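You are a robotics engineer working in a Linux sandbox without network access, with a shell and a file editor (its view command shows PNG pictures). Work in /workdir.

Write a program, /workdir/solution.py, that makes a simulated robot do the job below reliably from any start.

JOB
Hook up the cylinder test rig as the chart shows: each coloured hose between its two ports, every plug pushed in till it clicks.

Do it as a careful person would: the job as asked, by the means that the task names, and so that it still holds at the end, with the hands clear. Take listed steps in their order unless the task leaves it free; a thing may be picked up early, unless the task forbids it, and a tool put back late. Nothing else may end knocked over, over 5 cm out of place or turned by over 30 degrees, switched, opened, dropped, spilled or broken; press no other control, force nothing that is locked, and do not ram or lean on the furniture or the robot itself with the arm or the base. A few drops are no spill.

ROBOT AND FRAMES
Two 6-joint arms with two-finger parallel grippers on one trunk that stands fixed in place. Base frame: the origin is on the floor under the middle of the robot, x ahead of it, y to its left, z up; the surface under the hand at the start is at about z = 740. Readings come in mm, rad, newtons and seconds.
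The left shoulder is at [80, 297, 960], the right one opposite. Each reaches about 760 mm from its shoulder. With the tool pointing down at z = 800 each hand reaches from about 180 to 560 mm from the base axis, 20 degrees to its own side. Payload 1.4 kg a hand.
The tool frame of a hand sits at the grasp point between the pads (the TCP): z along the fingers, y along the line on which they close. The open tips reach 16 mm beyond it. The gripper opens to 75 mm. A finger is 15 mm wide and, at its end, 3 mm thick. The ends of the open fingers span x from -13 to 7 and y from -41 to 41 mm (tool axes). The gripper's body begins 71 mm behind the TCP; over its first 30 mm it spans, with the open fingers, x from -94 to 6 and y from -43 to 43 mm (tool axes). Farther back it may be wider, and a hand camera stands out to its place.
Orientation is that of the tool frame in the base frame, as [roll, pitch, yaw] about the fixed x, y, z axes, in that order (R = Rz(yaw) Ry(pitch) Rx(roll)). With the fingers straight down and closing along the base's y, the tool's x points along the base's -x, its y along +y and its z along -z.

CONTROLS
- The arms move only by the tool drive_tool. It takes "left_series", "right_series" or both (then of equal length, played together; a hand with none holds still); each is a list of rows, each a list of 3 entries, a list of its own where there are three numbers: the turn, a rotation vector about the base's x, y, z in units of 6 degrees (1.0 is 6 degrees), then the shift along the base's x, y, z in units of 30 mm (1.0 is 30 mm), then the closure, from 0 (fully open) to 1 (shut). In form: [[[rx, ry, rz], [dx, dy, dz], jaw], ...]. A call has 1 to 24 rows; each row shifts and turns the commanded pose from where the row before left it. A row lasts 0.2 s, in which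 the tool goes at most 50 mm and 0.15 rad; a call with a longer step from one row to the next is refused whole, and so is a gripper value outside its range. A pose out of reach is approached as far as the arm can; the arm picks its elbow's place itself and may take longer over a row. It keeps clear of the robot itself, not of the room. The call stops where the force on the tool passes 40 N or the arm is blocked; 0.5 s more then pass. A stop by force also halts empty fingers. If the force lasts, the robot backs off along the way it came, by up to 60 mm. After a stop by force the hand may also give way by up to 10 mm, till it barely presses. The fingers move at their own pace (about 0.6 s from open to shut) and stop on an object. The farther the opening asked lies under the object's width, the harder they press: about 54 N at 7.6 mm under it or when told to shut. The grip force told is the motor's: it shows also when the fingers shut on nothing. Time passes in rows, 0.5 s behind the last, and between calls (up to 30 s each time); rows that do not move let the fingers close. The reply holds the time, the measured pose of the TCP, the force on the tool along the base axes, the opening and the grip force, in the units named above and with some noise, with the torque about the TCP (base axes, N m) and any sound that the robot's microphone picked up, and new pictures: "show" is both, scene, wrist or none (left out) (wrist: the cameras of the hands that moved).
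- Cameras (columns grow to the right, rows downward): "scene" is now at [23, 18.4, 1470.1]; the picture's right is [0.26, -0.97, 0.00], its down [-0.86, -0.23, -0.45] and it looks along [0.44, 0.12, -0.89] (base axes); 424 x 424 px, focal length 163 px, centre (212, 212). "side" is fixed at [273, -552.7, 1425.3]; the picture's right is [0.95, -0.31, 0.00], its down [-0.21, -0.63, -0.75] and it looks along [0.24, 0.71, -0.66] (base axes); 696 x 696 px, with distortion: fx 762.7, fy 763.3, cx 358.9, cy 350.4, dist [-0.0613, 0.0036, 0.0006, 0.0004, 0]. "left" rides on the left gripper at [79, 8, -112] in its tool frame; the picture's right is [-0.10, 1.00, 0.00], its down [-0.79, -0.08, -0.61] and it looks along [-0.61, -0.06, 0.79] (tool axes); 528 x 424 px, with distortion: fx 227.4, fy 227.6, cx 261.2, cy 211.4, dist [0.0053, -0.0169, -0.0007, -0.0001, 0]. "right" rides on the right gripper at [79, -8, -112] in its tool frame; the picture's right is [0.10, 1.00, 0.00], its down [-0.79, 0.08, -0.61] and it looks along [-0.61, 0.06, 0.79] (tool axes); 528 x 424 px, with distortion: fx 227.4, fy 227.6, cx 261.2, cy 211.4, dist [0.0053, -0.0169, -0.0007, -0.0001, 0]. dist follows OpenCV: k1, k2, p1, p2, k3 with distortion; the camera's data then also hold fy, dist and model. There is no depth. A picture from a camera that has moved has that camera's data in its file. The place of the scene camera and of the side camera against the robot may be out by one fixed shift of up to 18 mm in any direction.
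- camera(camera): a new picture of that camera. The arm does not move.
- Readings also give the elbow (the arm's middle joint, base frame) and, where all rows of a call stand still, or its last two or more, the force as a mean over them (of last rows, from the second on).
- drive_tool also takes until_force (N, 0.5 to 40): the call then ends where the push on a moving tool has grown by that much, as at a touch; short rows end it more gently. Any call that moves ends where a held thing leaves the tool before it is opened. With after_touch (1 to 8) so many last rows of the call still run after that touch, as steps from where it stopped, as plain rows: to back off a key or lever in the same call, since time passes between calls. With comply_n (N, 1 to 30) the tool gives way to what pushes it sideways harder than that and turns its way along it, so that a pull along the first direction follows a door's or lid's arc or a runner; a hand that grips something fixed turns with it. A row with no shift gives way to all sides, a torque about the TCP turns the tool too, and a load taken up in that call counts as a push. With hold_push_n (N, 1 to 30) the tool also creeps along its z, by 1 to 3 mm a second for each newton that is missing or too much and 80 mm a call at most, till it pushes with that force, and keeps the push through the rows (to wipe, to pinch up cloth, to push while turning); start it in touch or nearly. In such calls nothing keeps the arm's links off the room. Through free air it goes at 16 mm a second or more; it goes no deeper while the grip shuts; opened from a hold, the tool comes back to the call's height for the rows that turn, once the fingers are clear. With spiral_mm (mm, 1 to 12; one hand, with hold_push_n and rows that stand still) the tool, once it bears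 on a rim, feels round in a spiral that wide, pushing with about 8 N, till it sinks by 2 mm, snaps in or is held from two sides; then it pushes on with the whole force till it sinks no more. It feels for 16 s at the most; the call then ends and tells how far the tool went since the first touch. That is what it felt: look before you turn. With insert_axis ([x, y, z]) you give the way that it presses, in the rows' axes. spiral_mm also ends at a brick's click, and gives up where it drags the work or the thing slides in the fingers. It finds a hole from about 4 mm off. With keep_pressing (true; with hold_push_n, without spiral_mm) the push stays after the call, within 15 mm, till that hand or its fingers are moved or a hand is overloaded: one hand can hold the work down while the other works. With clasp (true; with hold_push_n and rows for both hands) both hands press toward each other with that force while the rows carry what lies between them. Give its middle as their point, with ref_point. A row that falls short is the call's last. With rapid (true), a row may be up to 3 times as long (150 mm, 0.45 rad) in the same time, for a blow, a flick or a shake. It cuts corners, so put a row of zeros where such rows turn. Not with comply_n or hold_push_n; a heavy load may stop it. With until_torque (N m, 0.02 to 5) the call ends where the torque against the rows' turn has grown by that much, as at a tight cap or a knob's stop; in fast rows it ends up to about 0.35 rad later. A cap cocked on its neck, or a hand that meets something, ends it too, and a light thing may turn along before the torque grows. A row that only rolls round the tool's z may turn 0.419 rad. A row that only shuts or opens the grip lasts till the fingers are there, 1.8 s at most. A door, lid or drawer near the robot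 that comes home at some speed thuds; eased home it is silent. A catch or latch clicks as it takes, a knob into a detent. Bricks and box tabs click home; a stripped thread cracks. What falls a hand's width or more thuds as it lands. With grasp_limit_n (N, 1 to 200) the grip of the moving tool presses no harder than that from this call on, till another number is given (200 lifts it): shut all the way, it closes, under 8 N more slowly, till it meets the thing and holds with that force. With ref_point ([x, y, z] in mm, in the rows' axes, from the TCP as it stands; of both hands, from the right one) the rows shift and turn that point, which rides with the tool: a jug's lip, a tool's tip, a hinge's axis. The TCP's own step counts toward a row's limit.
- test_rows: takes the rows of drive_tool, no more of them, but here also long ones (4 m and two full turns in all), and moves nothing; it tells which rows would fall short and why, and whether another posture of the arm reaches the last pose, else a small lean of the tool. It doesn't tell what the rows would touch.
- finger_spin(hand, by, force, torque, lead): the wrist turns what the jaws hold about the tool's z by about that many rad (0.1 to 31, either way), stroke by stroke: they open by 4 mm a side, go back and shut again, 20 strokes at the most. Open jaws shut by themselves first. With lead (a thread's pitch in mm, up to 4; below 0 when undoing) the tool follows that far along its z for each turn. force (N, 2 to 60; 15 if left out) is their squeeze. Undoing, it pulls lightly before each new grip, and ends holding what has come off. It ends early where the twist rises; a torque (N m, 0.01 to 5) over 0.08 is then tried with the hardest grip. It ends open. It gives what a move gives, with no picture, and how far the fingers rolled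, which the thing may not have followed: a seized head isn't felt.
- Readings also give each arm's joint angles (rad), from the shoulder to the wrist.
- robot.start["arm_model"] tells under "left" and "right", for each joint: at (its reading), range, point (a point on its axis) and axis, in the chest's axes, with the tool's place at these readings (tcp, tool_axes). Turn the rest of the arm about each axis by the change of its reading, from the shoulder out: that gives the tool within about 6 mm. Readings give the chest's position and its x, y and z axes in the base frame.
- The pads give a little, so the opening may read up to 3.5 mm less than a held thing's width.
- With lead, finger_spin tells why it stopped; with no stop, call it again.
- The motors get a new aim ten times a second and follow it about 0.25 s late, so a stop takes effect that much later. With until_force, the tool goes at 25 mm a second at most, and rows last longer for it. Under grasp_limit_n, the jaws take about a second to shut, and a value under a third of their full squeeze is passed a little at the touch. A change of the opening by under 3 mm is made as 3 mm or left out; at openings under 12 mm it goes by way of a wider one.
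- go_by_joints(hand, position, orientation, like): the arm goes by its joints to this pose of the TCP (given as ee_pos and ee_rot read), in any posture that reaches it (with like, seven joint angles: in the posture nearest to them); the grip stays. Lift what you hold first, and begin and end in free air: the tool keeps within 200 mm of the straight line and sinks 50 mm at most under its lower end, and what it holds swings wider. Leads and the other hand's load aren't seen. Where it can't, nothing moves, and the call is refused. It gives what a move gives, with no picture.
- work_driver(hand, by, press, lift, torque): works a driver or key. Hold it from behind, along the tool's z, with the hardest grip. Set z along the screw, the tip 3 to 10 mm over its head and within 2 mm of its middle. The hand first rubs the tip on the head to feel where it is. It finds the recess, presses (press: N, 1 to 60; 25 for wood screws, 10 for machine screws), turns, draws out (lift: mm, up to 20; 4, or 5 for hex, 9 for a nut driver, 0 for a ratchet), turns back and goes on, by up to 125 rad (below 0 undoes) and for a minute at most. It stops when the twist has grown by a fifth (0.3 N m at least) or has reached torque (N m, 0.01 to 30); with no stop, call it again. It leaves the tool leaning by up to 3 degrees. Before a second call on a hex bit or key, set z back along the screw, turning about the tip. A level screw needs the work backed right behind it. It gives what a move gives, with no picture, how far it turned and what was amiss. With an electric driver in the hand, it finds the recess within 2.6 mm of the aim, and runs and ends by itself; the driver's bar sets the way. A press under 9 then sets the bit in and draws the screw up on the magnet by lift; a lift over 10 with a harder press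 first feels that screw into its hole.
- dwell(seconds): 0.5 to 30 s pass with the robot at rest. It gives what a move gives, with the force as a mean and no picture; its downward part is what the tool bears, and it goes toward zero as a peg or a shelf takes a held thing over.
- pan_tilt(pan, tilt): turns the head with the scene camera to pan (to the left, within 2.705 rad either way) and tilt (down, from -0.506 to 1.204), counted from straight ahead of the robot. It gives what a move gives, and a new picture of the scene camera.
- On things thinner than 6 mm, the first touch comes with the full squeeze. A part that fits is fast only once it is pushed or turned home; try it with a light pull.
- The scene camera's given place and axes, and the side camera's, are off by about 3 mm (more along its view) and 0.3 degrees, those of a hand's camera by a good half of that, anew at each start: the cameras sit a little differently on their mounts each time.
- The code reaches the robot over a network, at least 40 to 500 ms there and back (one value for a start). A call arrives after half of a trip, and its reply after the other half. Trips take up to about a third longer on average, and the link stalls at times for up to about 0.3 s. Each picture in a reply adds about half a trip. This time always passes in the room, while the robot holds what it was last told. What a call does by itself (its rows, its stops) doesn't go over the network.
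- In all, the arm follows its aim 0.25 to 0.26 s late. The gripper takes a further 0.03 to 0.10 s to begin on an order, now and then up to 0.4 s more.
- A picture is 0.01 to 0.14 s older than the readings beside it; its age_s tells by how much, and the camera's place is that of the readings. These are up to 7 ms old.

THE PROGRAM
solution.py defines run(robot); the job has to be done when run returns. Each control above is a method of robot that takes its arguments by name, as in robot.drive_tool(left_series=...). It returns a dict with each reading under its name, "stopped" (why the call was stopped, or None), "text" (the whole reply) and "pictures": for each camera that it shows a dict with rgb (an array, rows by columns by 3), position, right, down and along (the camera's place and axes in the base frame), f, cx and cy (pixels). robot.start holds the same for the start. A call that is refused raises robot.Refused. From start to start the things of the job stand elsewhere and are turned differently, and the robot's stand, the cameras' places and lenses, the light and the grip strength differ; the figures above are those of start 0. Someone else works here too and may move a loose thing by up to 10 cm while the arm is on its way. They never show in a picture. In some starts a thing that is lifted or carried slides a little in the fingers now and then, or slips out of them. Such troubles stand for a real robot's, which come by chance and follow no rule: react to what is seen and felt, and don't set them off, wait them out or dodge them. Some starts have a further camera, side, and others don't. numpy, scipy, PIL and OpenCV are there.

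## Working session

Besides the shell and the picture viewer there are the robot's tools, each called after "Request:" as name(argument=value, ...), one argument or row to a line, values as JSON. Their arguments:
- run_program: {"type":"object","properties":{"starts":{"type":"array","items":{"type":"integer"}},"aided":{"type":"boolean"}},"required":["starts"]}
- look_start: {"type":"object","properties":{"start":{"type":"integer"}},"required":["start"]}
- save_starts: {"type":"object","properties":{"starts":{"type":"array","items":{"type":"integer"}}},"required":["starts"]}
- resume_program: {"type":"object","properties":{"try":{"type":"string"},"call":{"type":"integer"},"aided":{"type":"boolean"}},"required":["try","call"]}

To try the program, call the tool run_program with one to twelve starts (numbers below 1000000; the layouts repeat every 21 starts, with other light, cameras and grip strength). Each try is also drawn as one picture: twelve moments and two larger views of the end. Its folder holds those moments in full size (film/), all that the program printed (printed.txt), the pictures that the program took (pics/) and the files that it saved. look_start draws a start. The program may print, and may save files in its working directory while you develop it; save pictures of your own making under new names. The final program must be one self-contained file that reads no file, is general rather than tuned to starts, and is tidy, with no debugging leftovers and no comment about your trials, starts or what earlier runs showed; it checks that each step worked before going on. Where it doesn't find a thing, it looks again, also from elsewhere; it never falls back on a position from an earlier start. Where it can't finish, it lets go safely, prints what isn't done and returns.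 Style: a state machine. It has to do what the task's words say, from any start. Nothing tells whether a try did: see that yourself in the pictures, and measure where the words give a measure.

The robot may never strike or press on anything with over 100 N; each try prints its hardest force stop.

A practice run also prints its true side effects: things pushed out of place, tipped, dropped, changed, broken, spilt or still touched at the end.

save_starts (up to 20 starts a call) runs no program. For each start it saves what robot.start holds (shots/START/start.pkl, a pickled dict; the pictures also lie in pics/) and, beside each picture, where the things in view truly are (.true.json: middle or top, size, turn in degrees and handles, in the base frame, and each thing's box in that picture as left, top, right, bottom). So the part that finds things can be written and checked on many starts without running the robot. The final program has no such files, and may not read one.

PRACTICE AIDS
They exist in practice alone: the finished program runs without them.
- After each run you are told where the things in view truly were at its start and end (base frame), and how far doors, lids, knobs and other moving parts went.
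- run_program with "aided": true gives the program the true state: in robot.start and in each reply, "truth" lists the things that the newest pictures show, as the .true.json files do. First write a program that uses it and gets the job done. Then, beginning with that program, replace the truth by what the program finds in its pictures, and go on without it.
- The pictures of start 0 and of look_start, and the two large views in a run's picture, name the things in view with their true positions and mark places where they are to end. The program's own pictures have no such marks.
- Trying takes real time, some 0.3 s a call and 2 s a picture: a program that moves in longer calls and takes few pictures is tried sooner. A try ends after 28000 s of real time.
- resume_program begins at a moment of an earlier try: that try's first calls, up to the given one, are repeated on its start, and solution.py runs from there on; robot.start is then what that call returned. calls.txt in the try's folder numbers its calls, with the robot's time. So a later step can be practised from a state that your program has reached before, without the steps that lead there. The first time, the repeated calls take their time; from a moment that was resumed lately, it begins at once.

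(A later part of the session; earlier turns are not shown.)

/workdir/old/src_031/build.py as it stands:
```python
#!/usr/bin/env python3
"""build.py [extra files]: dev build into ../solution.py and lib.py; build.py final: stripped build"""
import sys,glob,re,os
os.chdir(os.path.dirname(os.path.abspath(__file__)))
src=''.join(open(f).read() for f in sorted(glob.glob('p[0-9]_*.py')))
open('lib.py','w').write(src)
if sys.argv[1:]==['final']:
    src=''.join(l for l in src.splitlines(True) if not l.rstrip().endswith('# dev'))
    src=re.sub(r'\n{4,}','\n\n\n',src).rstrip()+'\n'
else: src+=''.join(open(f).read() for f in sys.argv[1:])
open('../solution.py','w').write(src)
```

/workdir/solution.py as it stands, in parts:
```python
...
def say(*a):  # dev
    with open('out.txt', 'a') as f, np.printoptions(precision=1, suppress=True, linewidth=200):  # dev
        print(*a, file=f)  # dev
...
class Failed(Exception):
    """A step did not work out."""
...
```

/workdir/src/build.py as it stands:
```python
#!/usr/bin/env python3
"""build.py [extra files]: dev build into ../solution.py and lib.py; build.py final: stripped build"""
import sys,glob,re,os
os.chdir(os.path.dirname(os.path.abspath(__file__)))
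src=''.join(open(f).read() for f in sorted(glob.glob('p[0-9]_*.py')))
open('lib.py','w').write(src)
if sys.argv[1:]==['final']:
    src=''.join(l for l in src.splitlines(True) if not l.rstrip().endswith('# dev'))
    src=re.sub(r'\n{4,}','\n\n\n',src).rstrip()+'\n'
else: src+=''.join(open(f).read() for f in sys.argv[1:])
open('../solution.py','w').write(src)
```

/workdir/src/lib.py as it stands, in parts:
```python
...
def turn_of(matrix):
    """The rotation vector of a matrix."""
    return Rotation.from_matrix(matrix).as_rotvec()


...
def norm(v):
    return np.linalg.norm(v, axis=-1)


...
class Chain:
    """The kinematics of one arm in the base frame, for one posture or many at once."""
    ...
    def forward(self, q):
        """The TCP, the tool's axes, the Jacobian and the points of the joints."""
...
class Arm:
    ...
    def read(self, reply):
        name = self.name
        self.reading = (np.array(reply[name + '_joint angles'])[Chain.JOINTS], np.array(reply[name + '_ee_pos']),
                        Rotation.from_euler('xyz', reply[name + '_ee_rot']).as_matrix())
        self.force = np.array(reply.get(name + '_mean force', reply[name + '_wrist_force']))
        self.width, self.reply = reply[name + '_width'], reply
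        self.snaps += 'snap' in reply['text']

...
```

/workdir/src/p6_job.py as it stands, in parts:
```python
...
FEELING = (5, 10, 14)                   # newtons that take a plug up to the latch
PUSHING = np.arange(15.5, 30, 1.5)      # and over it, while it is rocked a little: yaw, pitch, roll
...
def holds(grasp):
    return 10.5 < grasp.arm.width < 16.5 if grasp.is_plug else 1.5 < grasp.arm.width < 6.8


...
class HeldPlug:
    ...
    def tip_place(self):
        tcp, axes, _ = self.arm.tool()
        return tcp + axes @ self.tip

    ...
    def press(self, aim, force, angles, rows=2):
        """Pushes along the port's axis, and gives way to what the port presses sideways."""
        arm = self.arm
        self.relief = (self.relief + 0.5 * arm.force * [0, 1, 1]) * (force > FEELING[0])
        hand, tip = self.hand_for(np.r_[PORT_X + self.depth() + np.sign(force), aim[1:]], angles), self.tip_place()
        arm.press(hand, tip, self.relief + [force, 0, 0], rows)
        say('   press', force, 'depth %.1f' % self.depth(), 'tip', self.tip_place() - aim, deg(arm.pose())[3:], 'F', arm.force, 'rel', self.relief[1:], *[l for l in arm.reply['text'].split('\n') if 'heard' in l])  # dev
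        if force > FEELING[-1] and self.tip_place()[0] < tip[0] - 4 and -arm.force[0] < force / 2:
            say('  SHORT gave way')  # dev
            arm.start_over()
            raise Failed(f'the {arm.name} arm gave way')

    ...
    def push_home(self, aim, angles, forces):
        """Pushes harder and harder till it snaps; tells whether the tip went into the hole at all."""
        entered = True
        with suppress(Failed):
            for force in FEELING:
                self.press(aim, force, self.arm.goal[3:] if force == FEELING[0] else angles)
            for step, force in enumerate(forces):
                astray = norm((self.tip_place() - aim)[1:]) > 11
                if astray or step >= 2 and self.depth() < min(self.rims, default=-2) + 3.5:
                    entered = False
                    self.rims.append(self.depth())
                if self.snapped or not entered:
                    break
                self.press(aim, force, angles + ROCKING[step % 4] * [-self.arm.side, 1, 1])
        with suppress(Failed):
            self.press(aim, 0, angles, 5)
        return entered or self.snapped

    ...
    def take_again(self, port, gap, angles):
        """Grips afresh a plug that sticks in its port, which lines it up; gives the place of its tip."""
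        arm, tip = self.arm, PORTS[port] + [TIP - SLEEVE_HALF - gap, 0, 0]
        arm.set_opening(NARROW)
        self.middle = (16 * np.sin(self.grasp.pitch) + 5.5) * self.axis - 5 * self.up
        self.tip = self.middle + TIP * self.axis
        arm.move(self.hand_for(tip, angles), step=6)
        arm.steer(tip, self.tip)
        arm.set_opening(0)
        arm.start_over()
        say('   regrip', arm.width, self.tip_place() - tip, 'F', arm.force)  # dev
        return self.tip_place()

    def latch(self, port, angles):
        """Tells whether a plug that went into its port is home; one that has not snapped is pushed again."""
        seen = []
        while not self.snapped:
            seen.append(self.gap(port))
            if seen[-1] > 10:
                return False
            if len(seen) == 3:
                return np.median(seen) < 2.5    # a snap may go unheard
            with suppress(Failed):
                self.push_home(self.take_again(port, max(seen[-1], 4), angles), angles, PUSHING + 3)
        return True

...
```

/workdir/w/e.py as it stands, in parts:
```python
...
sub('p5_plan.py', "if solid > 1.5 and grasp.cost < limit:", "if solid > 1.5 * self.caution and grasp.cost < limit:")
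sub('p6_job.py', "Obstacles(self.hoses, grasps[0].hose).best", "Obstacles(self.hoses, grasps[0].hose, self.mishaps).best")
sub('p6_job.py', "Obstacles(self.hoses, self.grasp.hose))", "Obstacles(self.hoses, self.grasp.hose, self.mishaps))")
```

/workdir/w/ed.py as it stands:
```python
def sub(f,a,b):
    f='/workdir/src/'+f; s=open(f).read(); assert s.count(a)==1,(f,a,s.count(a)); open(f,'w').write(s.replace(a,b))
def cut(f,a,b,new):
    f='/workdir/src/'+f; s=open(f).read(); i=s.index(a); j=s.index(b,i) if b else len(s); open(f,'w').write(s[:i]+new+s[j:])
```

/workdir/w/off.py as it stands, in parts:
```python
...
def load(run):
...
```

```bash
cd /workdir/w; f=../runs/031_start209/out.txt; n=$(grep -n '61 N' $f | cut -d: -f1); sed -n "$((n-14)),$((n+62))p" $f | grep -v '  view' | cut -c1-170
```

```text
   aim tip [ 3.1  0.2 -2.4] [ 1.   0.  -0.4]
   press 5 depth 4.6 tip [ 6.1 -0.1  0.4] [-1.8 32.4 -1.1] F [-5.  -0.1 -2.2] rel [-0.  0.]
   press 10 depth 4.3 tip [ 7.  -1.   0.4] [-0.7 32.7 -0. ] F [-9.1  0.5  3.2] rel [-0.1 -1.1]
   press 14 depth 4.9 tip [ 7.8 -1.1  0.8] [-0.7 32.9 -0. ] F [-9.8  0.2  0.8] rel [0.2 0.5]
   press 15.5 depth 4.7 tip [ 8.4 -1.1  1.3] [ 1.6 33.   0. ] F [-12.1   0.3   2.4] rel [0.3 0.9]
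   press 17.0 depth 4.0 tip [8.8 1.  1.8] [ 0.5 31.2  0.1] F [-16.1  -1.5  -3.7] rel [0.4 2.1]
   press 18.5 depth 5.4 tip [ 9.1 -0.4  1.7] [-2.5 33.1 -0.3] F [-12.4  -0.1   3. ] rel [-0.3  0.2]
   press 20.0 depth 4.5 tip [ 9.3 -1.9  1.5] [-1.  35.3 -0.5] F [-16.1   1.1   5.9] rel [-0.4  1.7]
   press 21.5 depth 4.6 tip [10.4 -1.3  2.6] [ 1.4 33.8  0.1] F [-19.1   0.1  -5.7] rel [0.2 4.7]
   press 23.0 depth 4.3 tip [10.4  0.4  2.9] [ 0.1 31.3  0.2] F [-20.2  -1.1  -5.1] rel [0.2 1.8]
   press 24.5 depth 5.1 tip [10.2 -0.5  2.7] [-2.2 33.2 -0.2] F [-16.8   0.1   5.2] rel [-0.3 -0.7]
   press 26.0 depth 4.7 tip [10.7 -2.2  2.7] [-1.2 35.4 -0.2] F [-19.9   1.    5.5] rel [-0.3  1.9]
   press 27.5 depth 4.1 tip [11.4 -1.8  3.7] [ 1.3 33.8 -0. ] F [-24.2   0.   -5.9] rel [0.2 4.7]
   press 29.0 depth 6.5 tip [ 8.2  1.4 -2. ] [-0.  30.5  1.4] F [-5.5 -0.3  4.3] rel [0.3 1.7]
  SHORT stopped in row 6 (right hand): the force on the tool passed its limit at 61 N (the readings are from after the stop); the commanded pose is now the measured one [
   gap 2 0.0 [0. 0.] q 0.00 all [ 0.  0.  5.  0. 10.  0.] drift [ 2.6 -0.9  2.3] depth -9.2 False
   try 2 0 -2
right move [ -60.8 -229.9   46.1    0.    33.     0. ] err [-11.    1.3  -7.7   0.2  -2.4   0.3] F [ 1.8  0.9 -2. ] w 13.7
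   held [ -59.4 -228.9   29.2    1.    -1.6] moved [-1.1  0.1 -0.7  0.6  0.2] quality 0.34 drift [ 1.6 -1.1 -0.9]
   steer [-0.3 -1.5  1.4] was [-16.2   0.1 -12.4] F [ 0.   0.6 -2. ]
   steer [-0.4 -0.8  0.2] was [-2.8 -1.6  2.5] F [-1.9  0.   1.6]
   steer [1.9 1.5 2.5] was [-2.9 -1.   1.2] F [-2.4 -0.6  0.8]
   steer [ 1.2 -0.5  0.7] was [-0.1  1.4  3.3] F [-2.2  0.7  0.3]
   steer [-0.7 -0.7 -1.6] was [-0.8 -0.7  1.5] F [-2.4  0.2  1.8]
   steer [0.9 1.  1.2] was [-2.7 -0.8 -0.8] F [-1.8 -0.1  0.4]
   aim tip [ 4.9  1.3 -0.5] [ 1.   0.1 -0.4]
   press 5 depth 17.2 tip [18.1 -0.   7.1] [-0.1 35.7  0.4] F [-2.9  0.6  0.2] rel [-0.  0.]
   press 10 depth 14.5 tip [19.   0.2  2.8] [-0.  33.1  0.2] F [-14.9  -0.2   6.7] rel [0.3 0.1]
   press 14 depth 17.1 tip [20.3  0.5  4.4] [-0.1 33.5  0.1] F [-10.8   0.    4.1] rel [0.2 3.4]
   press 15.5 depth 15.8 tip [21.1  0.1  4.6] [ 1.9 33.7  0.1] F [-17.6   0.6   3.9] rel [0.2 5.5]
   press 17.0 depth 15.1 tip [21.2  2.   4.9] [ 0.7 31.5  0.3] F [-20.2  -1.3  -1. ] rel [0.5 7.4]
   press 18.5 depth 17.7 tip [21.9  0.   5.2] [-2.1 34.  -0.1] F [-14.    0.2   3.1] rel [-0.2  6.9]
   press 20.0 depth 16.1 tip [22.5 -0.5  5.6] [-0.8 35.8 -0.2] F [-21.4   1.4  11.4] rel [-0.   8.5]
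   press 21.5 depth 15.9 tip [23.7  0.3  6.5] [ 1.9 34.5  0.2] F [-26.1   0.6  -3.5] rel [ 0.7 14.2]
   press 23.0 depth 15.6 tip [23.5  2.3  6.6] [ 0.6 32.3  0.3] F [-26.2  -1.   -4.1] rel [ 1.  12.4]
  SHORT stopped in row 4 (right hand): the arm was blocked; the commanded pose is now the measured one []
   press 0 depth 16.3 tip [15.6 -1.2  1.8] [-0.5 33.4  0.1] F [ 2.3  0.6 -1.4] rel [0. 0.]
   gap 2 0.4 [ 1.1 -0. ] q 0.30 all [0.4 3.  1.  2.9 8.3 2.5] drift [0.4 1.6 0.1] depth 16.5 False
right move [ -40.4 -228.    45.     0.    33.     0. ] err [ 2.8 -0.9  1.1 -0.3  0.4  0. ] F [ 2.7  0.4 -2. ] w 23.7
   steer [ 0.6 -0.2  0.2] was [ 2.9 -1.2  1.4] F [ 2.4  0.6 -1.5]
   regrip 0.0 [0.8 0.2 0.3] F [ 0.8 -0.1 -1.6]
   press 5 depth 27.4 tip [16.1  0.8 12.2] [-0.1 37.3  0.1] F [ 1.4 -0.1 -1.7] rel [-0. -0.]
  SHORT stopped in row 4 (right hand): the force on the tool passed its limit at 40 N (the readings are from after the stop); the commanded pose is now the measured one [
   press 0 depth 23.1 tip [15.5 -0.1  6.1] [-0.1 35.   0.2] F [-10.7   0.5  20. ] rel [-0.  0.]
   gap 2 0.0 [0. 0.] q 0.00 all [ 0.  0.  5.  0. 10.  0.] drift [1.  1.7 2.3] depth 23.0 False
right move [ -63.4 -288.5   21.7  -70.    33.     0. ] err [ 1.4 -0.2 -0.2  0.4  0.4 -0.7] F [ 0.8 -0.1  1.6] w 0.0
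FAILED the blue plug does not go into port 2
STATE recover call 372 cpu 29 t 746 22:18:05
right move [-100.  -288.5  165.   -70.    31.5    0. ] err [ 2.8 -2.6 -1.6 -0.1  1.5 -0.1] F [ 0.   0.2 -1.9] w 24.1
STATE survey call 374 cpu 29 t 750 22:18:07
right move [-213.3 -177.3  190.     0.     5.     0. ] err [ 0.3  1.3  1.5 -0.7  0.1 -0.2] F [-1.  -1.2 -1.6] w 24.1
left move [-209.1  162.2  190.     0.     5.     0. ] err [ 0.1  1.4 -2.5 -0.9  0.4 -0.4] F [-0.5  0.3 -1.6] w 24.3
   plug blue [ -30.  -261.7    7.4  -36.7   -0. ] score 1.14 quality 0.53
   plug blue [-239.4  104.9    7.2   93.9   -0.3] score 1.25 quality 0.68
   blue 0 483 [ -30.  -261.7  -36.7] [-239.4  104.9   93.9]
   plug red [-134.1  325.     7.4   82.5   -0. ] score 1.23 quality 0.79
   plug red [-174.9   19.4    7.5  -99.6   -0.1] score 1.25 quality 0.73
   red 0 357 [-134.1  325.    82.5] [-174.9   19.4  -99.6]
STATE choose call 378 cpu 30 t 760 22:18:13
CHOOSE blue 0 slant 57 dist 398
   outlook True ['b 1.1', 'r 1.8']
   plan plug blue [ -30.  -261.7  -36.7] [] cost -0
STATE plug call 378 cpu 30 t 760 22:18:14
left move [-137.3  568.9  200.    10.    25.     0. ] err [-2.  -2.3  0.8  1.5 -0.9  0.2] F [-0.8 -1.8 -0.3] w 24.3
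TAKE right blue plug [ -39.8 -254.4   14.7  -36.7   33.     0. ] 24 askew 0 cost -0 [ 5.5 29.6]
right move [ -39.8 -254.4   46.7  -36.7   33.     0. ] err [-4.   2.5  0.7  0.9 -1.6 -0.2] F [0.5 0.3 1.5] w 24.1
   plug blue [ -36.7 -258.3    6.6  -38.6   -0.3] score 1.17 quality 0.54
   found [-6.7  3.5 -0.8 -1.8 -0.3] drift [-1.6 -0.2  1.2]
right move [ -41.4 -253.    34.7  -38.6   33.     0. ] err [-3.4  1.4  1.1  1.3 -1.3 -0.3] F [-0.3 -0.8  2.7] w 24.1
   steer [ 0.5  0.5 -0.9] was [-3.4  1.4  1.1] F [-1.9  0.   0.9]
```

```bash
cd /workdir/w; python3 - <<'E'
import glob,re,pickle,numpy as np
for f in sorted(glob.glob('/workdir/runs/0[23]*/out.txt')):
    if int(f.split('/')[3][:3])<23: continue
    prev=None; L=open(f).read().split('\n')
    for i,l in enumerate(L):
        m=re.match(r'   press ([\d.]+) depth (\S+) tip \[(.*?)\] \[(.*?)\] F \[(.*?)\]',l)
        if not m: prev=None if 'view' not in l else prev; continue
        cur=(float(m[1]),np.array(m[3].split(),float),np.array(m[5].split(),float))
        if prev and cur[0]>14 and -cur[2][0]<cur[0]/2.2 and 'snap' not in l and (cur[1][0]<prev[1][0]-0.8):
            print(f.split('/')[3],cur[0],'dtip',np.round(cur[1]-prev[1],1),'F',prev[2],cur[2],'| next:',L[i+1][:70])
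        prev=cur
L=pickle.load(open('/workdir/runs/031_start209/log.pkl','rb'))[1:]
k=[i for i,r in enumerate(L) if r['stopped'] and '61 N' in r['stopped']][0]
for r in L[k-2:k+2]: print(r['n'],r['time_s'],r['right_ee_pos'],r['right_wrist_force'],r.get('right_mean force'),np.round(r['right_joint angles'],3), np.round(r['cmd'][1],3)); 
print(L[k-1]['text'][:900]); print(L[k]['text'][:500])
E
```

```text
025_start60 29.0 dtip [-6.9 -0.2 -5.8] F [-27.4   2.   -4.5] [-7.2 -0.5  4. ] | next:   SHORT stopped in row 5 (left hand): the force on the tool passed its
027_start146 21.5 dtip [-6.5 -1.3  0.3] F [-24.6  -3.2  15.7] [  0.9  -1.2 -16. ] | next:   SHORT gave way
031_start209 29.0 dtip [-3.2  3.2 -5.7] F [-24.2   0.   -5.9] [-5.5 -0.3  4.3] | next:   SHORT stopped in row 6 (right hand): the force on the tool passed it
339 686.8 [400.1, -285.1, 801.5] [-23.0, 0.9, -5.1] [-24.19, 0.03, -5.88] [ 0.051  0.208  0.     2.522 -0.25   1.583 -0.003] [ 0.049  0.193  2.5   -0.626  1.589 -0.016]
340 689.0 [397.5, -281.1, 797.3] [-5.6, 0.0, 4.3] [-5.53, -0.33, 4.27] [ 0.052  0.23   0.     2.478 -0.171  1.574  0.033] [ 0.063  0.201  2.454 -0.543  1.617  0.032]
341 691.0 [383.2, -280.3, 760.6] [-3.8, -0.1, 20.8] None [ 0.058  0.363  0.     2.463 -0.185  1.574  0.035] [ 0.066  0.211  2.528 -0.242  1.603  0.029]
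342 692.4 [383.3, -280.3, 760.6] [-4.1, -0.1, 23.1] [-4.21, -0.36, 22.59] [ 0.058  0.363  0.     2.463 -0.187  1.574  0.035] [ 0.058  0.364  2.462 -0.186  1.574  0.034]
time_s: 689.0
left_ee_pos: [295.5, 516.9, 947.0]
left_ee_rot: [-3.122, 0.44, -2.918]
left_wrist_force: [-0.2, 0.1, 0.5]
left_mean force: [0.05, -0.22, -0.05]
left_ft_torque: [0.01, 0.02, -0.04]
left_width: 24.3
left_grip_force: 0.0
left_joint angles: [-0.806, -0.002, 0.0, 1.967, 0.812, 1.318, -0.539]
left_elbow: [74.0, 314.0, 1224.0]
right_ee_pos: [397.5, -281.1, 797.3]
right_ee_rot: [3.122, 0.604, -3.128]
right_wrist_force: [-5.6, 0.0, 4.3]
right_mean force: [-5.53, -0.33, 4.27]
right_ft_torque: [0.01, -0.1, 0.04]
right_width: 13.4
right_grip_force: 58.4
right_joint angles: [0.052, 0.23, 0.0, 2.478, -0.171, 1.574, 0.033]
right_elbow: [140.1, -296.0, 1216.9]
right joints allow a turn about the tool's z of: [2.094, -2.094]
chest position: [-0.1, 0.0, 959.8]
chest axes: [[1.0, 0.0, 0.0001], [0.0, 1.0, 0.0], [-0.0001, 0.0, 1.0]]
head pan, tilt: [-0.192, 1.121]
time_s: 691.0
left_ee_pos: [295.4, 517.0, 947.0]
left_ee_rot: [-3.122, 0.44, -2.918]
left_wrist_force: [0.4, 0.4, 0.3]
left_ft_torque: [-0.03, 0.0, -0.01]
left_width: 24.3
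left_grip_force: 0.0
left_joint angles: [-0.806, -0.002, 0.0, 1.967, 0.812, 1.318, -0.539]
left_elbow: [74.0, 314.0, 1224.0]
right_ee_pos: [383.2, -280.3, 760.6]
right_ee_rot: [3.126, 0.501, -3.122]
right_wrist_force: [-3.8, -0.1, 20.8]
right_ft_torque: [-0.1, 0.28, -0.03]
right_width: 13.7
right_grip_force: 59.4
right_joint a
```

```bash
cd /workdir/w; cat > lead.py <<'E'
from off import *
import re
rows=[]
for d in sorted(glob.glob('/workdir/runs/0[23]*')):
    if int(d.split('/')[3][:3]) not in (25,26,27,31): continue
    L=pickle.load(open(d+'/log.pkl','rb')); st=L[0]; L=L[1:]
    ch={n:Chain(st['arm_model'][n],np.array(st['chest position'])) for n in ('left','right')}
    prev=None
    for r in L:
        n,aim=r['cmd']; q=np.array(r[n+'_joint angles'])[Chain.JOINTS]
        F=np.array(r.get(n+'_mean force',r[n+'_wrist_force']))
        if prev is not None and prev[0]==n and prev[3][0]<-15:
            rows.append((*prev[1:3],prev[4],F[0]-prev[3][0], np.linalg.norm(aim-prev[5]), r['n'], d.split('/')[3], bool(r['stopped']), prev[6]))
        if F[0]<-15:
            a,A=ch[n].forward(aim)[:2]; b,B=ch[n].forward(q)[:2]
            prev=(n,norm(a-b),norm(turn_of(A@B.T)),F,np.abs(aim-q).max(),aim,r['time_s'])
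        else: prev=None
rows.sort(key=lambda r:-r[0]); print(len(rows))
for r in rows[:28]: print('lead %.0f mm %.3f rad joint %.3f dF %.0f daim %.2f'%r[:5],*r[5:8])
for r in rows:
    if r[3]>14 and r[4]<0.15: print('EVENT lead %.0f mm %.3f rad joint %.3f dF %.0f daim %.2f'%r[:5],*r[5:8])
E
python3 lead.py | head -60
```

```text
1553
lead 123 mm 0.470 rad joint 0.415 dF 42 daim 0.42 513 025_start50 False
lead 122 mm 0.461 rad joint 0.402 dF 34 daim 0.41 495 031_start197 False
lead 118 mm 0.452 rad joint 0.410 dF 33 daim 0.41 310 027_start175 False
lead 117 mm 0.435 rad joint 0.373 dF 33 daim 0.38 404 027_start140 False
lead 117 mm 0.475 rad joint 0.359 dF 34 daim 0.37 235 027_start139 False
lead 117 mm 0.440 rad joint 0.386 dF 36 daim 0.39 424 031_start207 False
lead 115 mm 0.462 rad joint 0.363 dF 35 daim 0.44 214 027_start146 False
lead 115 mm 0.428 rad joint 0.364 dF 35 daim 0.40 343 027_start144 False
lead 115 mm 0.452 rad joint 0.417 dF 29 daim 0.45 395 031_start217 False
lead 115 mm 0.454 rad joint 0.424 dF 20 daim 0.40 361 031_start209 False
lead 113 mm 0.434 rad joint 0.377 dF 39 daim 0.39 719 025_start62 False
lead 113 mm 0.458 rad joint 0.438 dF 27 daim 0.45 356 031_start208 False
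lead 112 mm 0.459 rad joint 0.414 dF 28 daim 0.48 192 025_start50 False
lead 111 mm 0.439 rad joint 0.401 dF 28 daim 0.45 398 026_start105 False
lead 111 mm 0.442 rad joint 0.413 dF 29 daim 0.47 509 025_start46 False
lead 110 mm 0.440 rad joint 0.421 dF 24 daim 0.46 512 031_start197 False
lead 110 mm 0.430 rad joint 0.364 dF 36 daim 0.39 175 025_start50 False
lead 109 mm 0.413 rad joint 0.372 dF 9 daim 0.12 360 031_start209 True
lead 109 mm 0.412 rad joint 0.359 dF 26 daim 0.33 343 025_start60 False
lead 109 mm 0.437 rad joint 0.419 dF 22 daim 0.44 351 025_start61 False
lead 108 mm 0.416 rad joint 0.342 dF 8 daim 0.33 582 031_start197 False
lead 108 mm 0.458 rad joint 0.344 dF 25 daim 0.39 387 027_start134 False
lead 108 mm 0.416 rad joint 0.356 dF 26 daim 0.33 443 025_start60 False
lead 108 mm 0.412 rad joint 0.369 dF 20 daim 0.12 399 025_start60 False
lead 108 mm 0.420 rad joint 0.366 dF 4 daim 0.12 179 031_start217 False
lead 107 mm 0.413 rad joint 0.376 dF 19 daim 0.11 340 031_start209 False
lead 107 mm 0.409 rad joint 0.366 dF 1 daim 0.12 442 025_start60 False
lead 107 mm 0.439 rad joint 0.404 dF 27 daim 0.46 237 025_start46 False
EVENT lead 108 mm 0.412 rad joint 0.369 dF 20 daim 0.12 399 025_start60 False
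EVENT lead 107 mm 0.413 rad joint 0.376 dF 19 daim 0.11 340 031_start209 False
EVENT lead 105 mm 0.396 rad joint 0.346 dF 25 daim 0.13 481 031_start214 True
EVENT lead 101 mm 0.463 rad joint 0.349 dF 18 daim 0.13 100 031_start214 True
EVENT lead 96 mm 0.383 rad joint 0.344 dF 25 daim 0.09 541 027_start146 False
EVENT lead 60 mm 0.232 rad joint 0.203 dF 18 daim 0.15 452 031_start223 False
EVENT lead 60 mm 0.224 rad joint 0.192 dF 18 daim 0.15 340 031_start208 False
EVENT lead 57 mm 0.216 rad joint 0.192 dF 19 daim 0.15 360 026_start122 False
EVENT lead 56 mm 0.218 rad joint 0.195 dF 17 daim 0.13 491 031_start223 False
EVENT lead 55 mm 0.225 rad joint 0.195 dF 20 daim 0.15 254 027_start154 False
EVENT lead 49 mm 0.219 rad joint 0.145 dF 20 daim 0.15 419 031_start214 False
```

```bash
cd /workdir/w; f=../runs/031_start223/out.txt; n=$(grep -n 'does not go' $f | cut -d: -f1); awk -v n=$n 'NR<=n+1 && /^TAKE/{s=NR} NR==n{print s}' $f > /tmp/s; sed -n "$(cat /tmp/s),$((n+1))p" $f | grep -E 'TAKE|grip|try|held|aim|press (5|14|17.0) |FAILED|in hand' | cut -c1-150
```

```text
TAKE left red plug [-278.3  151.5   19.6 -125.8   39.   -21. ] 28 askew 15 cost 28 [72.6 57.6]
   grip 13.3 dz 1.9 F [ 0.8 -0.   6.2]
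   in hand [ 12.2   0.  -12.7]
   try IN 0 0
   held [-50.4 180.8  40.2  -0.4  -1.1] moved [-0.4 -0.2 -0.3 -0.5 -0.1] quality 0.35 drift [-0.7 -0.7  0.9]
   aim tip [-0.3  0.6 -2.4] [ 1.  -0.  -0.3]
   press 5 depth -0.7 tip [ 0.8  0.5 -1. ] [ 1.2 38.5 -1. ] F [-5.1  0.3 -2.4] rel [ 0. -0.]
   press 14 depth -1.3 tip [2.6 1.3 0.2] [ 0.9 39.1 -0.2] F [-13.    0.9   1.2] rel [ 0.1 -1.1]
   press 17.0 depth -1.0 tip [3.8 1.4 1. ] [ 0.2 37.1  0.1] F [-15.8   1.6  -1.4] rel [-0.5  0.3]
   try IN 0 -2
   held [-45.7 184.8  37.5  -0.   -0.1] moved [-0.3  0.2 -0.2 -0.4  0.2] quality 0.41 drift [ 0.   0.5 -0.1]
   aim tip [ 0.1 -0.2 -1.2] [ 1.  -0.  -0.3]
   press 5 depth -0.4 tip [ 1.5  1.1 -0.5] [ 0.1 39.1  0. ] F [-6.2  0.1 -1.3] rel [0. 0.]
   press 14 depth -0.6 tip [3.3 1.8 0.4] [ 0.3 39.2  0.3] F [-12.9   0.3   0.8] rel [ 0.5 -0.9]
   press 17.0 depth -0.6 tip [4.4 1.3 1.2] [-0.  37.1  0.1] F [-16.6   2.4  -1.3] rel [-0.7  1.2]
   try IN 0 2
   held [-43.3 183.6  43.9   0.   -0.2] moved [-0.   0.3 -0.  -0.3 -0.5] quality 0.40 drift [0.2 0.6 0.1]
   aim tip [ 0.3  0.8 -1.4] [ 1.  -0.  -0.3]
   press 5 depth 0.5 tip [ 1.5  0.3 -0.3] [ 0.4 39.4  0.2] F [-3.2  0.2 -1. ] rel [ 0. -0.]
   press 14 depth 0.7 tip [3.4 1.6 0.7] [ 0.5 39.1  0.4] F [-9.2 -1.1  0.9] rel [ 0.3 -0.6]
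   press 17.0 depth -0.3 tip [4.5 1.1 1.9] [-0.2 37.2  0.2] F [-15.8   2.3  -2.9] rel [-0.8  1.3]
   try IN 2 0
   held [-46.9 185.1  41.5   0.2  -0.9] moved [ 0.2 -0.4  0.1 -0.1 -0.5] quality 0.34 drift [-0.2  0.8  0.6]
   aim tip [ 0.2  0.1 -2.4] [ 1.  -0.  -0.3]
   press 5 depth -0.4 tip [ 1.4  0.5 -0.8] [ 0.5 39.   0.2] F [-6.  -0.1 -1.4] rel [0. 0.]
   press 14 depth -0.1 tip [3.2 0.7 0.6] [ 0.4 39.3 -0. ] F [-11.1   0.8  -1.4] rel [-0.9 -1.2]
   press 17.0 depth -0.7 tip [ 3.8 -0.2  1.4] [-0.2 36.9 -0.2] F [-15.    1.9  -1.4] rel [-1.5 -1.5]
   try IN -2 0
   held [-46.  181.1  40.8   0.3  -0.9] moved [ 0.1 -0.3  0.1  0.2 -0.4] quality 0.42 drift [0.2 1.  0.2]
   aim tip [ 0.7  0.4 -3.7] [ 1.  -0.  -0.3]
   press 5 depth 1.2 tip [ 2.4  0.9 -1.5] [ 0.6 38.7  0.3] F [-3.9  0.1 -3.7] rel [0. 0.]
   press 14 depth 0.5 tip [ 3.3  1.2 -1.4] [ 0.6 38.9  0.2] F [-9.6  0.3 -0.5] rel [-0.5 -2.7]
   press 17.0 depth -0.1 tip [ 4.4  0.5 -0.2] [-0.3 37.   0.3] F [-14.9   2.4  -2.4] rel [-1.  -2.2]
   try IN 0 0
   held [-44.6 182.   42.5  -0.5   0.4] moved [-0.5  0.6 -0.4 -0.3 -0. ] quality 0.39 drift [-0.2  1.   0.1]
   aim tip [ 0.   0.1 -1.3] [ 1.  -0.  -0.3]
   press 5 depth -0.7 tip [ 1.1  0.4 -0.1] [ 0.2 39.2 -0.1] F [-5.7  0.3 -1.1] rel [-0.  0.]
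   press 14 depth -1.5 tip [2.9 1.1 1. ] [ 0.3 39.5  0.1] F [-14.6   1.    2.1] rel [-0.1 -1. ]
   press 17.0 depth -1.6 tip [4.1 0.7 1.5] [-0.2 37.3  0.3] F [-18.8   2.5   1. ] rel [-0.9  1.9]
   try IN 0 -4
   held [-45.2 183.1  36.8   0.2   0.2] moved [ 0.4  0.1  0.3 -0.1  0.1] quality 0.60 drift [-0.3  0.3  0.3]
   aim tip [ 0.2  0.1 -2.2] [ 1.  -0.  -0.3]
   press 5 depth -0.2 tip [ 0.9 -0.5 -1. ] [ 0.4 39.1  0.2] F [-3.7  0.2 -1.7] rel [0. 0.]
   press 14 depth 0.1 tip [3.  1.3 0.3] [ 0.6 39.3  0.3] F [-9.8 -0.3 -2.8] rel [-0.1 -1.6]
   press 17.0 depth -0.3 tip [3.7 0.4 1.3] [ 0.1 37.2  0.2] F [-13.5   1.8  -3.1] rel [-0.8 -1.8]
   try IN 0 4
   held [-41.  182.4  47.8   0.4   0.9] moved [-0.   0.1 -0.   0.3 -0.1] quality 0.38 drift [0.  0.7 0.5]
   aim tip [ 0.3  0.6 -2.2] [ 1.  -0.  -0.3]
   press 5 depth 0.3 tip [ 1.6  0.6 -0.4] [ 0.3 39.4 -0. ] F [-4.3  0.8 -2.4] rel [0. 0.]
   press 14 depth 0.1 tip [3.2 1.7 0.9] [ 0.5 39.1  0.3] F [-10.3  -0.6  -2.6] rel [ 0.7 -1.8]
   press 17.0 depth -0.2 tip [3.8 1.8 1.3] [ 0.1 36.9  0.3] F [-13.4   1.4  -2.5] rel [-0.2 -2.2]
FAILED the red plug does not go into port IN
```

```bash
cd /workdir/w; python3 - <<'E'
from ed import *
sub('p6_job.py','''        if force > FEELING[-1] and self.tip_place()[0] < tip[0] - 4 and -arm.force[0] < force / 2:''','''        if force > FEELING[-1] and self.tip_place()[0] < tip[0] - 1 and -arm.force[0] < 0.4 * force:''')
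sub('p6_job.py','''        say('   regrip', arm.width, self.tip_place() - tip, 'F', arm.force)  # dev
''','''        say('   regrip', arm.width, self.tip_place() - tip, 'F', arm.force)  # dev
        if not holds(self.grasp):
            raise Failed(f'the {self.colour} plug has come out of port {port}')
''')
sub('p6_job.py','''            with suppress(Failed):
                self.push_home(self.take_again(port, max(seen[-1], 4), angles), angles, PUSHING + 3)
''','''            self.push_home(self.take_again(port, max(seen[-1], 4), angles), angles, PUSHING + 3)
''')
E
../src/build.py final; cp ../solution.py final.py; python3 -m py_compile final.py; awk 'length>120{print FILENAME": "FNR": "length}' final.py; wc final.py; python3 -m pyflakes final.py 2>&1 | head; sed -n 95,425p final.py
```

```text
final.py: 316: 125
final.py: 547: 121
final.py: 561: 123
final.py: 624: 126
final.py: 711: 121
final.py: 849: 122
final.py: 1021: 121
final.py: 1223: 125
final.py: 1465: 124
final.py: 1504: 127
 1551 10385 79549 final.py
python3.13: No module named pyflakes


def gaps(points, others):
    """How far each point is from the nearest of the others, seen from above."""
    return cKDTree(others[:, :2]).query(points[..., :2])[0]


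def flat(points):
    """Places on the table as complex numbers."""
    return points[..., 0] + 1j * points[..., 1]


def unit(way):
    return way / np.abs(way)


def apart(places, others):
    """The least distance between two sets of places."""
    return np.abs(places[..., :, None] - others[..., None, :]).min((-1, -2))


def sample(image, pixels):
    """The image's values between its pixels."""
    listed = pixels.reshape(-1, 2).astype(np.float32)
    count = len(listed)
    listed = np.vstack([listed, np.zeros((512 - count % 512, 2), np.float32)]).reshape(-1, 512, 2)
    values = cv2.remap(image, listed[..., 0], listed[..., 1], cv2.INTER_LINEAR, borderMode=cv2.BORDER_REPLICATE)
    return values.reshape(-1, *image.shape[2:])[:count].reshape(pixels.shape[:-1] + image.shape[2:])


def peak_offset(values, index):
    """Where between its neighbours the peak of each row lies, in steps."""
    rows = np.arange(len(index))
    before, peak, after = (values[rows, index + k] for k in (-1, 0, 1))
    return np.clip(0.5 * (before - after) / np.minimum(before - 2 * peak + after, -1e-6), -1, 1)


class Lens:
    """A camera's projection with its distortion."""

    def __init__(self, picture):
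        self.focal = np.array([picture['f'], picture.get('fy', picture['f'])], float)
        self.centre = np.array([picture['cx'], picture['cy']], float)
        self.dist = np.array(picture.get('dist', [0] * 5), float)

    def _warp(self, x, y):
        k1, k2, p1, p2, k3 = self.dist
        r2 = np.minimum(x * x + y * y, 3.0)
        gain = 1 + r2 * (k1 + r2 * (k2 + r2 * k3))
        return np.stack([x * gain + 2 * p1 * x * y + p2 * (r2 + 2 * x * x),
                         y * gain + p1 * (r2 + 2 * y * y) + 2 * p2 * x * y], -1)

    def pixels(self, points):
        depth = np.maximum(points[..., 2], 1e-3)
        return self._warp(points[..., 0] / depth, points[..., 1] / depth) * self.focal + self.centre

    def rays(self, pixels):
        warped = (np.asarray(pixels, float) - self.centre) / self.focal
        plain = warped.copy()
        for _ in range(12):
            plain = plain + warped - self._warp(plain[..., 0], plain[..., 1])
        return np.concatenate([plain, np.ones_like(plain[..., :1])], -1)


class Chain:
    """The kinematics of one arm in the base frame, for one posture or many at once."""
    JOINTS = [0, 1, 3, 4, 5, 6]

    def __init__(self, model, chest):
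        self.home = np.array(model['at'])[self.JOINTS]
        self.limits = np.array(model['range'])[self.JOINTS]
        self.points = np.array(model['point'])[self.JOINTS] + chest
        self.axes = np.array(model['axis'])[self.JOINTS]
        self.axes /= norm(self.axes)[:, None]
        self.tcp = np.array(model['tcp']) + chest
        self.tool = Rotation.from_matrix(np.array(model['tool_axes']).T).as_matrix()
        self.length = norm(np.diff(self.points[1:4], axis=0)).sum()

    def forward(self, q):
        """The TCP, the tool's axes, the Jacobian and the points of the joints."""
        frame, shift = np.eye(3), np.zeros(q.shape[:-1] + (3,))
        points, axes = [], []
        for i, (point, axis) in enumerate(zip(self.points, self.axes)):
            points.append(frame @ point + shift)
            axes.append(frame @ axis + 0 * shift)
            angle, k = (q[..., i] - self.home[i])[..., None, None], skew(axis)
            frame = frame @ (np.eye(3) + np.sin(angle) * k + (1 - np.cos(angle)) * (k @ k))
            shift = points[-1] - frame @ point
        tcp, points, axes = frame @ self.tcp + shift, np.stack(points, -2), np.stack(axes, -2)
        jacobian = np.concatenate([np.cross(axes, tcp[..., None, :] - points), axes], -1).swapaxes(-1, -2)
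        return tcp, frame @ self.tool, jacobian, points

    def inverse(self, tcp, tool):
        """The posture with the elbow up for these tool poses, and by how much it misses them."""
        swing = yaw_of(tcp - 150 * tool[..., 2] - 44 * tool[..., 0] - self.points[0])
        yaw = yaw_of(np.cross(tool[..., 1], UP))
        swing_home, yaw_home = yaw_of(self.points[3] - self.points[0]), yaw_of(np.cross(self.tool[:, 1], UP))
        q = np.zeros(tcp.shape[:-1] + (6,)) + [0, 0.7, 1.6, 0.6, 1.57, 0]
        q[..., 0] = self.home[0] + (swing - swing_home) * np.sign(self.axes[0, 2])
        q[..., 5] = self.home[5] + (wrap(yaw - swing) - yaw_home + swing_home) * np.sign(self.axes[5, 2])
        scale = np.array([1, 1, 1, 200, 200, 200])
        for _ in range(20):
            at, axes, jacobian, _ = self.forward(q)
            miss = np.concatenate([tcp - at, turn_of(tool @ axes.swapaxes(-1, -2))], -1) * scale
            if np.abs(miss).max() < 0.02:
                break
            jacobian = jacobian * scale[:, None]
            across = jacobian.swapaxes(-1, -2)
            step = np.linalg.solve(across @ jacobian + 25 * np.eye(6), across @ miss[..., None])[..., 0]
            q = q + step / np.maximum(1, 2 * np.abs(step).max(-1, keepdims=True))
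        return q, norm(miss)


# ---------------------------------------------------------------- the rig, and a camera's place before it

PORT_Y = {'AIR': 263.0, 'IN': 183.0, 'OUT': 128.0, 'P': 48.0, 'A': 0.0, 'B': -48.0, '1': -128.0, '2': -228.0}
PORT_X, PORT_Z = -11.2, 40.0
PORTS = {name: np.array([PORT_X, y, PORT_Z]) for name, y in PORT_Y.items()}
PORT_ROW = np.array(list(PORTS.values()))
BLOCKS = np.array([[[-6.5, -282, 0], [83, 299.5, 6]],       # plate
                   [[0, 244, 6], [44, 282.5, 72]],          # supply
                   [[0, 108.5, 6], [50, 202.5, 72]],        # regulator
                   [[0, -69.5, 6], [40.5, 69.5, 72]],       # valve
                   [[0, -142, 6], [56, -114, 72]],          # the cylinder's two ends
                   [[0, -242, 6], [56, -214, 72]]])
ROUND_PARTS = np.array([[[4, -215, 12], [52, -141, 68]],    # barrel
                        [[5, 112, 73], [45, 195, 120]],     # gauge and knob
                        [[3, 12, 73], [38, 66, 96]]])       # solenoid


class View:
    """A hand camera's picture, with the camera's place and axes in the bench frame."""

    def __init__(self, rgb, lens, place, axes, free):
        self.rgb, self.lens, self.place, self.axes = rgb.astype(np.float32), lens, place, axes
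        self.soft = cv2.GaussianBlur(np.sqrt(self.rgb + 4) / 4, (0, 0), 0.6)
        self.free = free    # 1 where the hand itself hides nothing
        self.colours = colour_maps(self.rgb)

    def pixels(self, points):
        return self.lens.pixels((points - self.place) @ self.axes)

    def rays(self, pixels):
        return self.lens.rays(pixels) @ self.axes.T

    def shows(self, points):
        """1 for points that are in the picture and not behind the hand."""
        local = (points - self.place) @ self.axes
        ahead = (local[..., 2] > 30) & (np.abs(local[..., :2]).max(-1) < 1.35 * local[..., 2])
        return ahead * sample(self.free, self.lens.pixels(local))


def rig_edges(eye):
    """Points on the edges of the rig's blocks that are seen from this place, and their directions."""
    points, directions = [], []
    for box in BLOCKS:
        for a in range(3):
            i, j = (a + 1) % 3, (a + 2) % 3
            for end_i, end_j in ((0, 0), (0, 1), (1, 0), (1, 1)):
                low, high = sorted([(eye[i] - box[end_i, i]) * (2 * end_i - 1),
                                    (eye[j] - box[end_j, j]) * (2 * end_j - 1)])
                if high < 8 or -4 < low < 25:
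                    continue
                along = np.arange(box[0, a] + 3, box[1, a] - 2.9, 10 if box[1, a] - box[0, a] > 300 else 5)
                edge = np.zeros((len(along), 3))
                edge[:, a], edge[:, i], edge[:, j] = along, box[end_i, i], box[end_j, j]
                points.append(edge)
                directions.append(np.tile(np.eye(3)[a], (len(along), 1)))
    points, directions = np.vstack(points), np.vstack(directions)
    sight = np.where(np.abs(eye - points) < 1e-6, 1e-6, eye - points)
    seen = np.ones(len(points), bool)
    for box in np.vstack([BLOCKS, ROUND_PARTS]):
        t0, t1 = (box[0] + 0.5 - points) / sight, (box[1] - 0.5 - points) / sight
        seen &= np.maximum(np.minimum(t0, t1).max(1), 0) >= np.maximum(t0, t1).min(1)
    return points[seen], directions[seen]


def edge_normals(view, points, directions):
    pixels = view.pixels(points)
    along = view.pixels(points + directions) - pixels
    return pixels, along[:, ::-1] * [1, -1] / (norm(along)[:, None] + 1e-9), norm(along)


def find_rig_edges(view, reach):
    """Edge points of the rig, the pixels at which they are found, and the edges' normals there."""
    points, directions = rig_edges(view.place)
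    pixels, normals, lengths = edge_normals(view, points, directions)
    steps = np.arange(-reach - 1, reach + 1.01, 0.5)
    across = pixels[:, None] + steps[:, None] * normals[:, None]
    profile = sum(sample(view.soft, across + k * normals[:, None, ::-1] * [1, -1]) for k in (-1.5, 0, 1.5)) / 3
    contrast, steps = norm(profile[:, 4:] - profile[:, :-4]), steps[2:-2]
    best = (contrast * np.exp(-0.5 * (steps / reach) ** 2)).argmax(1)
    inner = np.clip(best, 1, len(steps) - 2)
    found = pixels + (steps[inner] + 0.5 * peak_offset(contrast, inner))[:, None] * normals
    good = ((best == inner) & (contrast[np.arange(len(best)), inner] > 0.12) & (lengths > 0.15)
            & (view.shows(points) > 0.99) & (sample(view.free, found) > 0.99))
    return points[good], found[good], normals[good]


def circle(count):
    angles = np.arange(count) * 2 * np.pi / count
    return np.c_[np.cos(angles), np.sin(angles)]


def find_port(view, port, reach):
    """The pixel of the middle of a port's hole, if it shows within reach (mm) of where it is expected."""
    if not view.shows(port):
        return None
    cell, rim = 0.5, 16
    grid = np.arange(-int(reach / cell) - rim, int(reach / cell) + rim + 1) * cell
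    pixels = view.pixels(port + np.stack(np.broadcast_arrays(0, grid[None, :], grid[:, None]), -1))
    patch = sample(view.rgb, pixels) + 12
    brass = cv2.GaussianBlur(2 * np.log(patch[..., 0]) - np.log(patch[..., 2]), (0, 0), 1.0)
    ring = [np.roll(brass, shift, (0, 1)) for shift in np.round(circle(12) * 5.3 / cell).astype(int)]
    score = (np.sort(ring, 0)[:4].mean(0) - cv2.GaussianBlur(brass, (0, 0), 2.0))[rim:-rim, rim:-rim]
    if score.max() < 0.3:
        return None
    middle = np.array(np.unravel_index(score.argmax(), score.shape))[::-1] + float(rim)
    spokes, radii = circle(24), np.arange(1.5, 5.6, 0.25) / cell
    shine, model = 1.5 * patch[..., 0] - 0.5 * patch[..., 2], np.c_[spokes, np.ones(24)]
    for _ in range(3):
        profile, dark = sample(shine, middle + radii[:, None] * spokes[:, None]), sample(shine, middle + 1.5 * spokes).mean()
        rise = profile[:, -5:].max(1) - dark
        edge = radii[-1] - np.clip((profile - dark) / np.maximum(rise, 1)[:, None], 0, 1).sum(1) * (radii[1] - radii[0])
        weights = (rise > 10) * 1.0
        for _ in range(3):
            fit = np.linalg.lstsq(model * weights[:, None], edge * weights, rcond=None)[0]
            weights = (rise > 10) / (1 + ((model @ fit - edge) * cell / 0.3) ** 2)
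        middle += np.clip(fit[:2], -3, 3)
    hidden = sample(sample(view.free, pixels), middle + spokes * 3.5 / cell).min() < 0.5
    if hidden or not 2.4 < fit[2] * cell < 4.4 or weights.sum() < 14:
        return None
    return sample(pixels.astype(np.float32), middle).astype(float)


def track_rig(view, certainty, stages):
    """Moves the view's camera till the rig's edges and ports fit the picture.

    certainty is the inverse covariance of where the camera is thought to be; each stage tells how far to
    search for edges (pixels) and ports (mm). Gives what the picture alone tells of the camera's pose, the
    number of edge points that fit, and the number of ports that do.
    """
    place, axes = view.place, view.axes
    for edge_reach, port_reach in stages:
        points, pixels, normals = find_rig_edges(view, edge_reach)
        edges = len(points)
        for port in PORT_ROW:
            hole = find_port(view, port, port_reach)
            if hole is not None:
                points, pixels = np.vstack([points, port, port]), np.vstack([pixels, hole, hole])
                normals = np.vstack([normals, np.eye(2)])
        is_edge = np.arange(len(points)) < edges
        noise, outlier = np.where(is_edge, 1.0, 0.15), np.where(is_edge, 0.6 * edge_reach, 2.5 * port_reach)
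        for _ in range(6):
            at = view.pixels(points)
            miss = ((at - pixels) * normals).sum(1) / noise
            slope = np.stack([((view.pixels(points + 0.1 * e) - at) * normals).sum(1) / 0.1 for e in np.eye(3)], 1)
            slope = np.c_[-slope, np.cross(slope, points - view.place)] / noise[:, None]
            weights = 1 / (1 + (miss / outlier) ** 2) ** 2
            told = slope.T @ (slope * weights[:, None])
            moved = np.r_[view.place - place, turn_of(view.axes @ axes.T)]
            step = -np.linalg.solve(told + certainty, slope.T @ (weights * miss) + certainty @ moved)
            view.place, view.axes = view.place + step[:3], turn(step[3:]) @ view.axes
    return told, weights[:edges].sum(), int((weights[edges:].reshape(-1, 2).min(1) > 0.3).sum())


def port_spots(rgb):
    """The pixels that look most like dark holes in brass rings."""
    warmth = np.log((rgb[..., 0] + 12) / (rgb[..., 2] + 12))
    brass = np.log(rgb[..., 0] + 12) + warmth
    score = np.zeros(brass.shape, np.float32)
    for radius in (1.6, 2.1, 2.8, 3.6, 4.6, 6.0):
        bright, warm = (cv2.GaussianBlur(m, (0, 0), 0.3 * radius) for m in (brass, warmth))
        around = []
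        for dx, dy in circle(8) * [1.5 * radius, 1.35 * radius]:
            shift = np.float32([[1, 0, dx], [0, 1, dy]])
            around.append(np.minimum(
                cv2.warpAffine(bright, shift, brass.shape[::-1], borderMode=cv2.BORDER_REPLICATE) - bright,
                2 * cv2.warpAffine(warm, shift, brass.shape[::-1]) - 0.4))
        score = np.maximum(score, np.min(around, 0))
    rows, columns = np.nonzero((score > 0.22) & (score == cv2.dilate(score, np.ones((7, 7)))))
    return np.c_[columns, rows][np.argsort(-score[rows, columns])[:16]]


def rig_guesses(view):
    """Places and axes of the camera at which the port-like spots of its picture would be the rig's ports."""
    height, axes = view.place[2], view.axes
    spots = port_spots(view.rgb)
    rays = view.rays(spots)
    paint = cv2.blur(view.rgb, (3, 3)) + 10
    valve = np.array([[0, y, z] for y in (-60, -24, 24, 60) for z in (20, 45, 62)])
    supply = np.array([[0, y, z] for y in (249, 277) for z in (18, 66)])
    guesses = []
    for pair, askew in product(combinations(rays[rays[:, 2] < -0.05], 2), np.array([-5, 0, 5]) * DEG):
        across = np.cross(*pair) / norm(np.cross(*pair))
        if abs(across[1]) > 0.2:
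            continue
        swing = turn(np.cross([0, across[1], 0], across)) @ turn(askew * across)
        left, right = sorted((swing @ ray / norm((swing @ ray)[::2]) for ray in pair), key=lambda ray: -ray[1])
        for first, second in combinations(PORT_ROW, 2):
            view.place, view.axes = first - left * (first - second)[1] / (left - right)[1], swing @ axes
            if abs(view.place[2] - height) < 50:
                matches = np.exp(-(norm(view.pixels(PORT_ROW)[:, None] - spots).min(1) / 4) ** 2).sum()
                blue, red = sample(paint, view.pixels(valve)), sample(paint, view.pixels(supply))
                looks = 3 * (blue[:, 2] > 1.4 * blue[:, 0]).mean() + 1.5 * (red[:, 0] > 1.8 * red[:, 1]).mean()
                guesses.append((matches + looks, view.place, view.axes))
    return [guess[1:] for guess in sorted(guesses, key=lambda guess: -guess[0])]


def locate_rig(view):
    """Places a view of which only the height and the tilt are roughly known; tells whether the rig was found."""
    height, loose = view.place[2], np.diag([30.0 ** -2] * 3 + [0.1 ** -2] * 3)
    fits = [(0, view.place, view.axes)]
    for view.place, view.axes in rig_guesses(view)[:4]:
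        track_rig(view, loose, ((12, 12), (8, 8), (5, 4)))

        # The ports lie in one line, so the tilt about that line has to come from the blocks' edges.
        arm, axes, edges, tilts = view.place - PORTS['A'], view.axes, rig_edges(view.place), []
        if len(edges[0]) == 0:
            continue
        for tilt in np.arange(-14, 14.1, 0.4) * DEG:
            view.place, view.axes = PORTS['A'] + turn([0, tilt, 0]) @ arm, turn([0, tilt, 0]) @ axes
            pixels, normals, _ = edge_normals(view, *edges)
            contrast = norm(sample(view.soft, pixels + 1.2 * normals) - sample(view.soft, pixels - 1.2 * normals))
            shown = view.shows(edges[0]) > 0.99
            likely = np.exp(-0.5 * ((view.place[2] - height) / 35) ** 2)
            tilts.append((likely * np.minimum(contrast, 0.7)[shown].sum() / (shown.sum() + 20), view.place, view.axes))
        _, view.place, view.axes = max(tilts, key=lambda tilt: tilt[0])
        _, edges, ports = track_rig(view, loose, ((3, 3), (2, 2)))
        if ports >= 4 and abs(view.place[2] - height) < 30:
            fits.append((edges + 25 * ports, view.place, view.axes))
```

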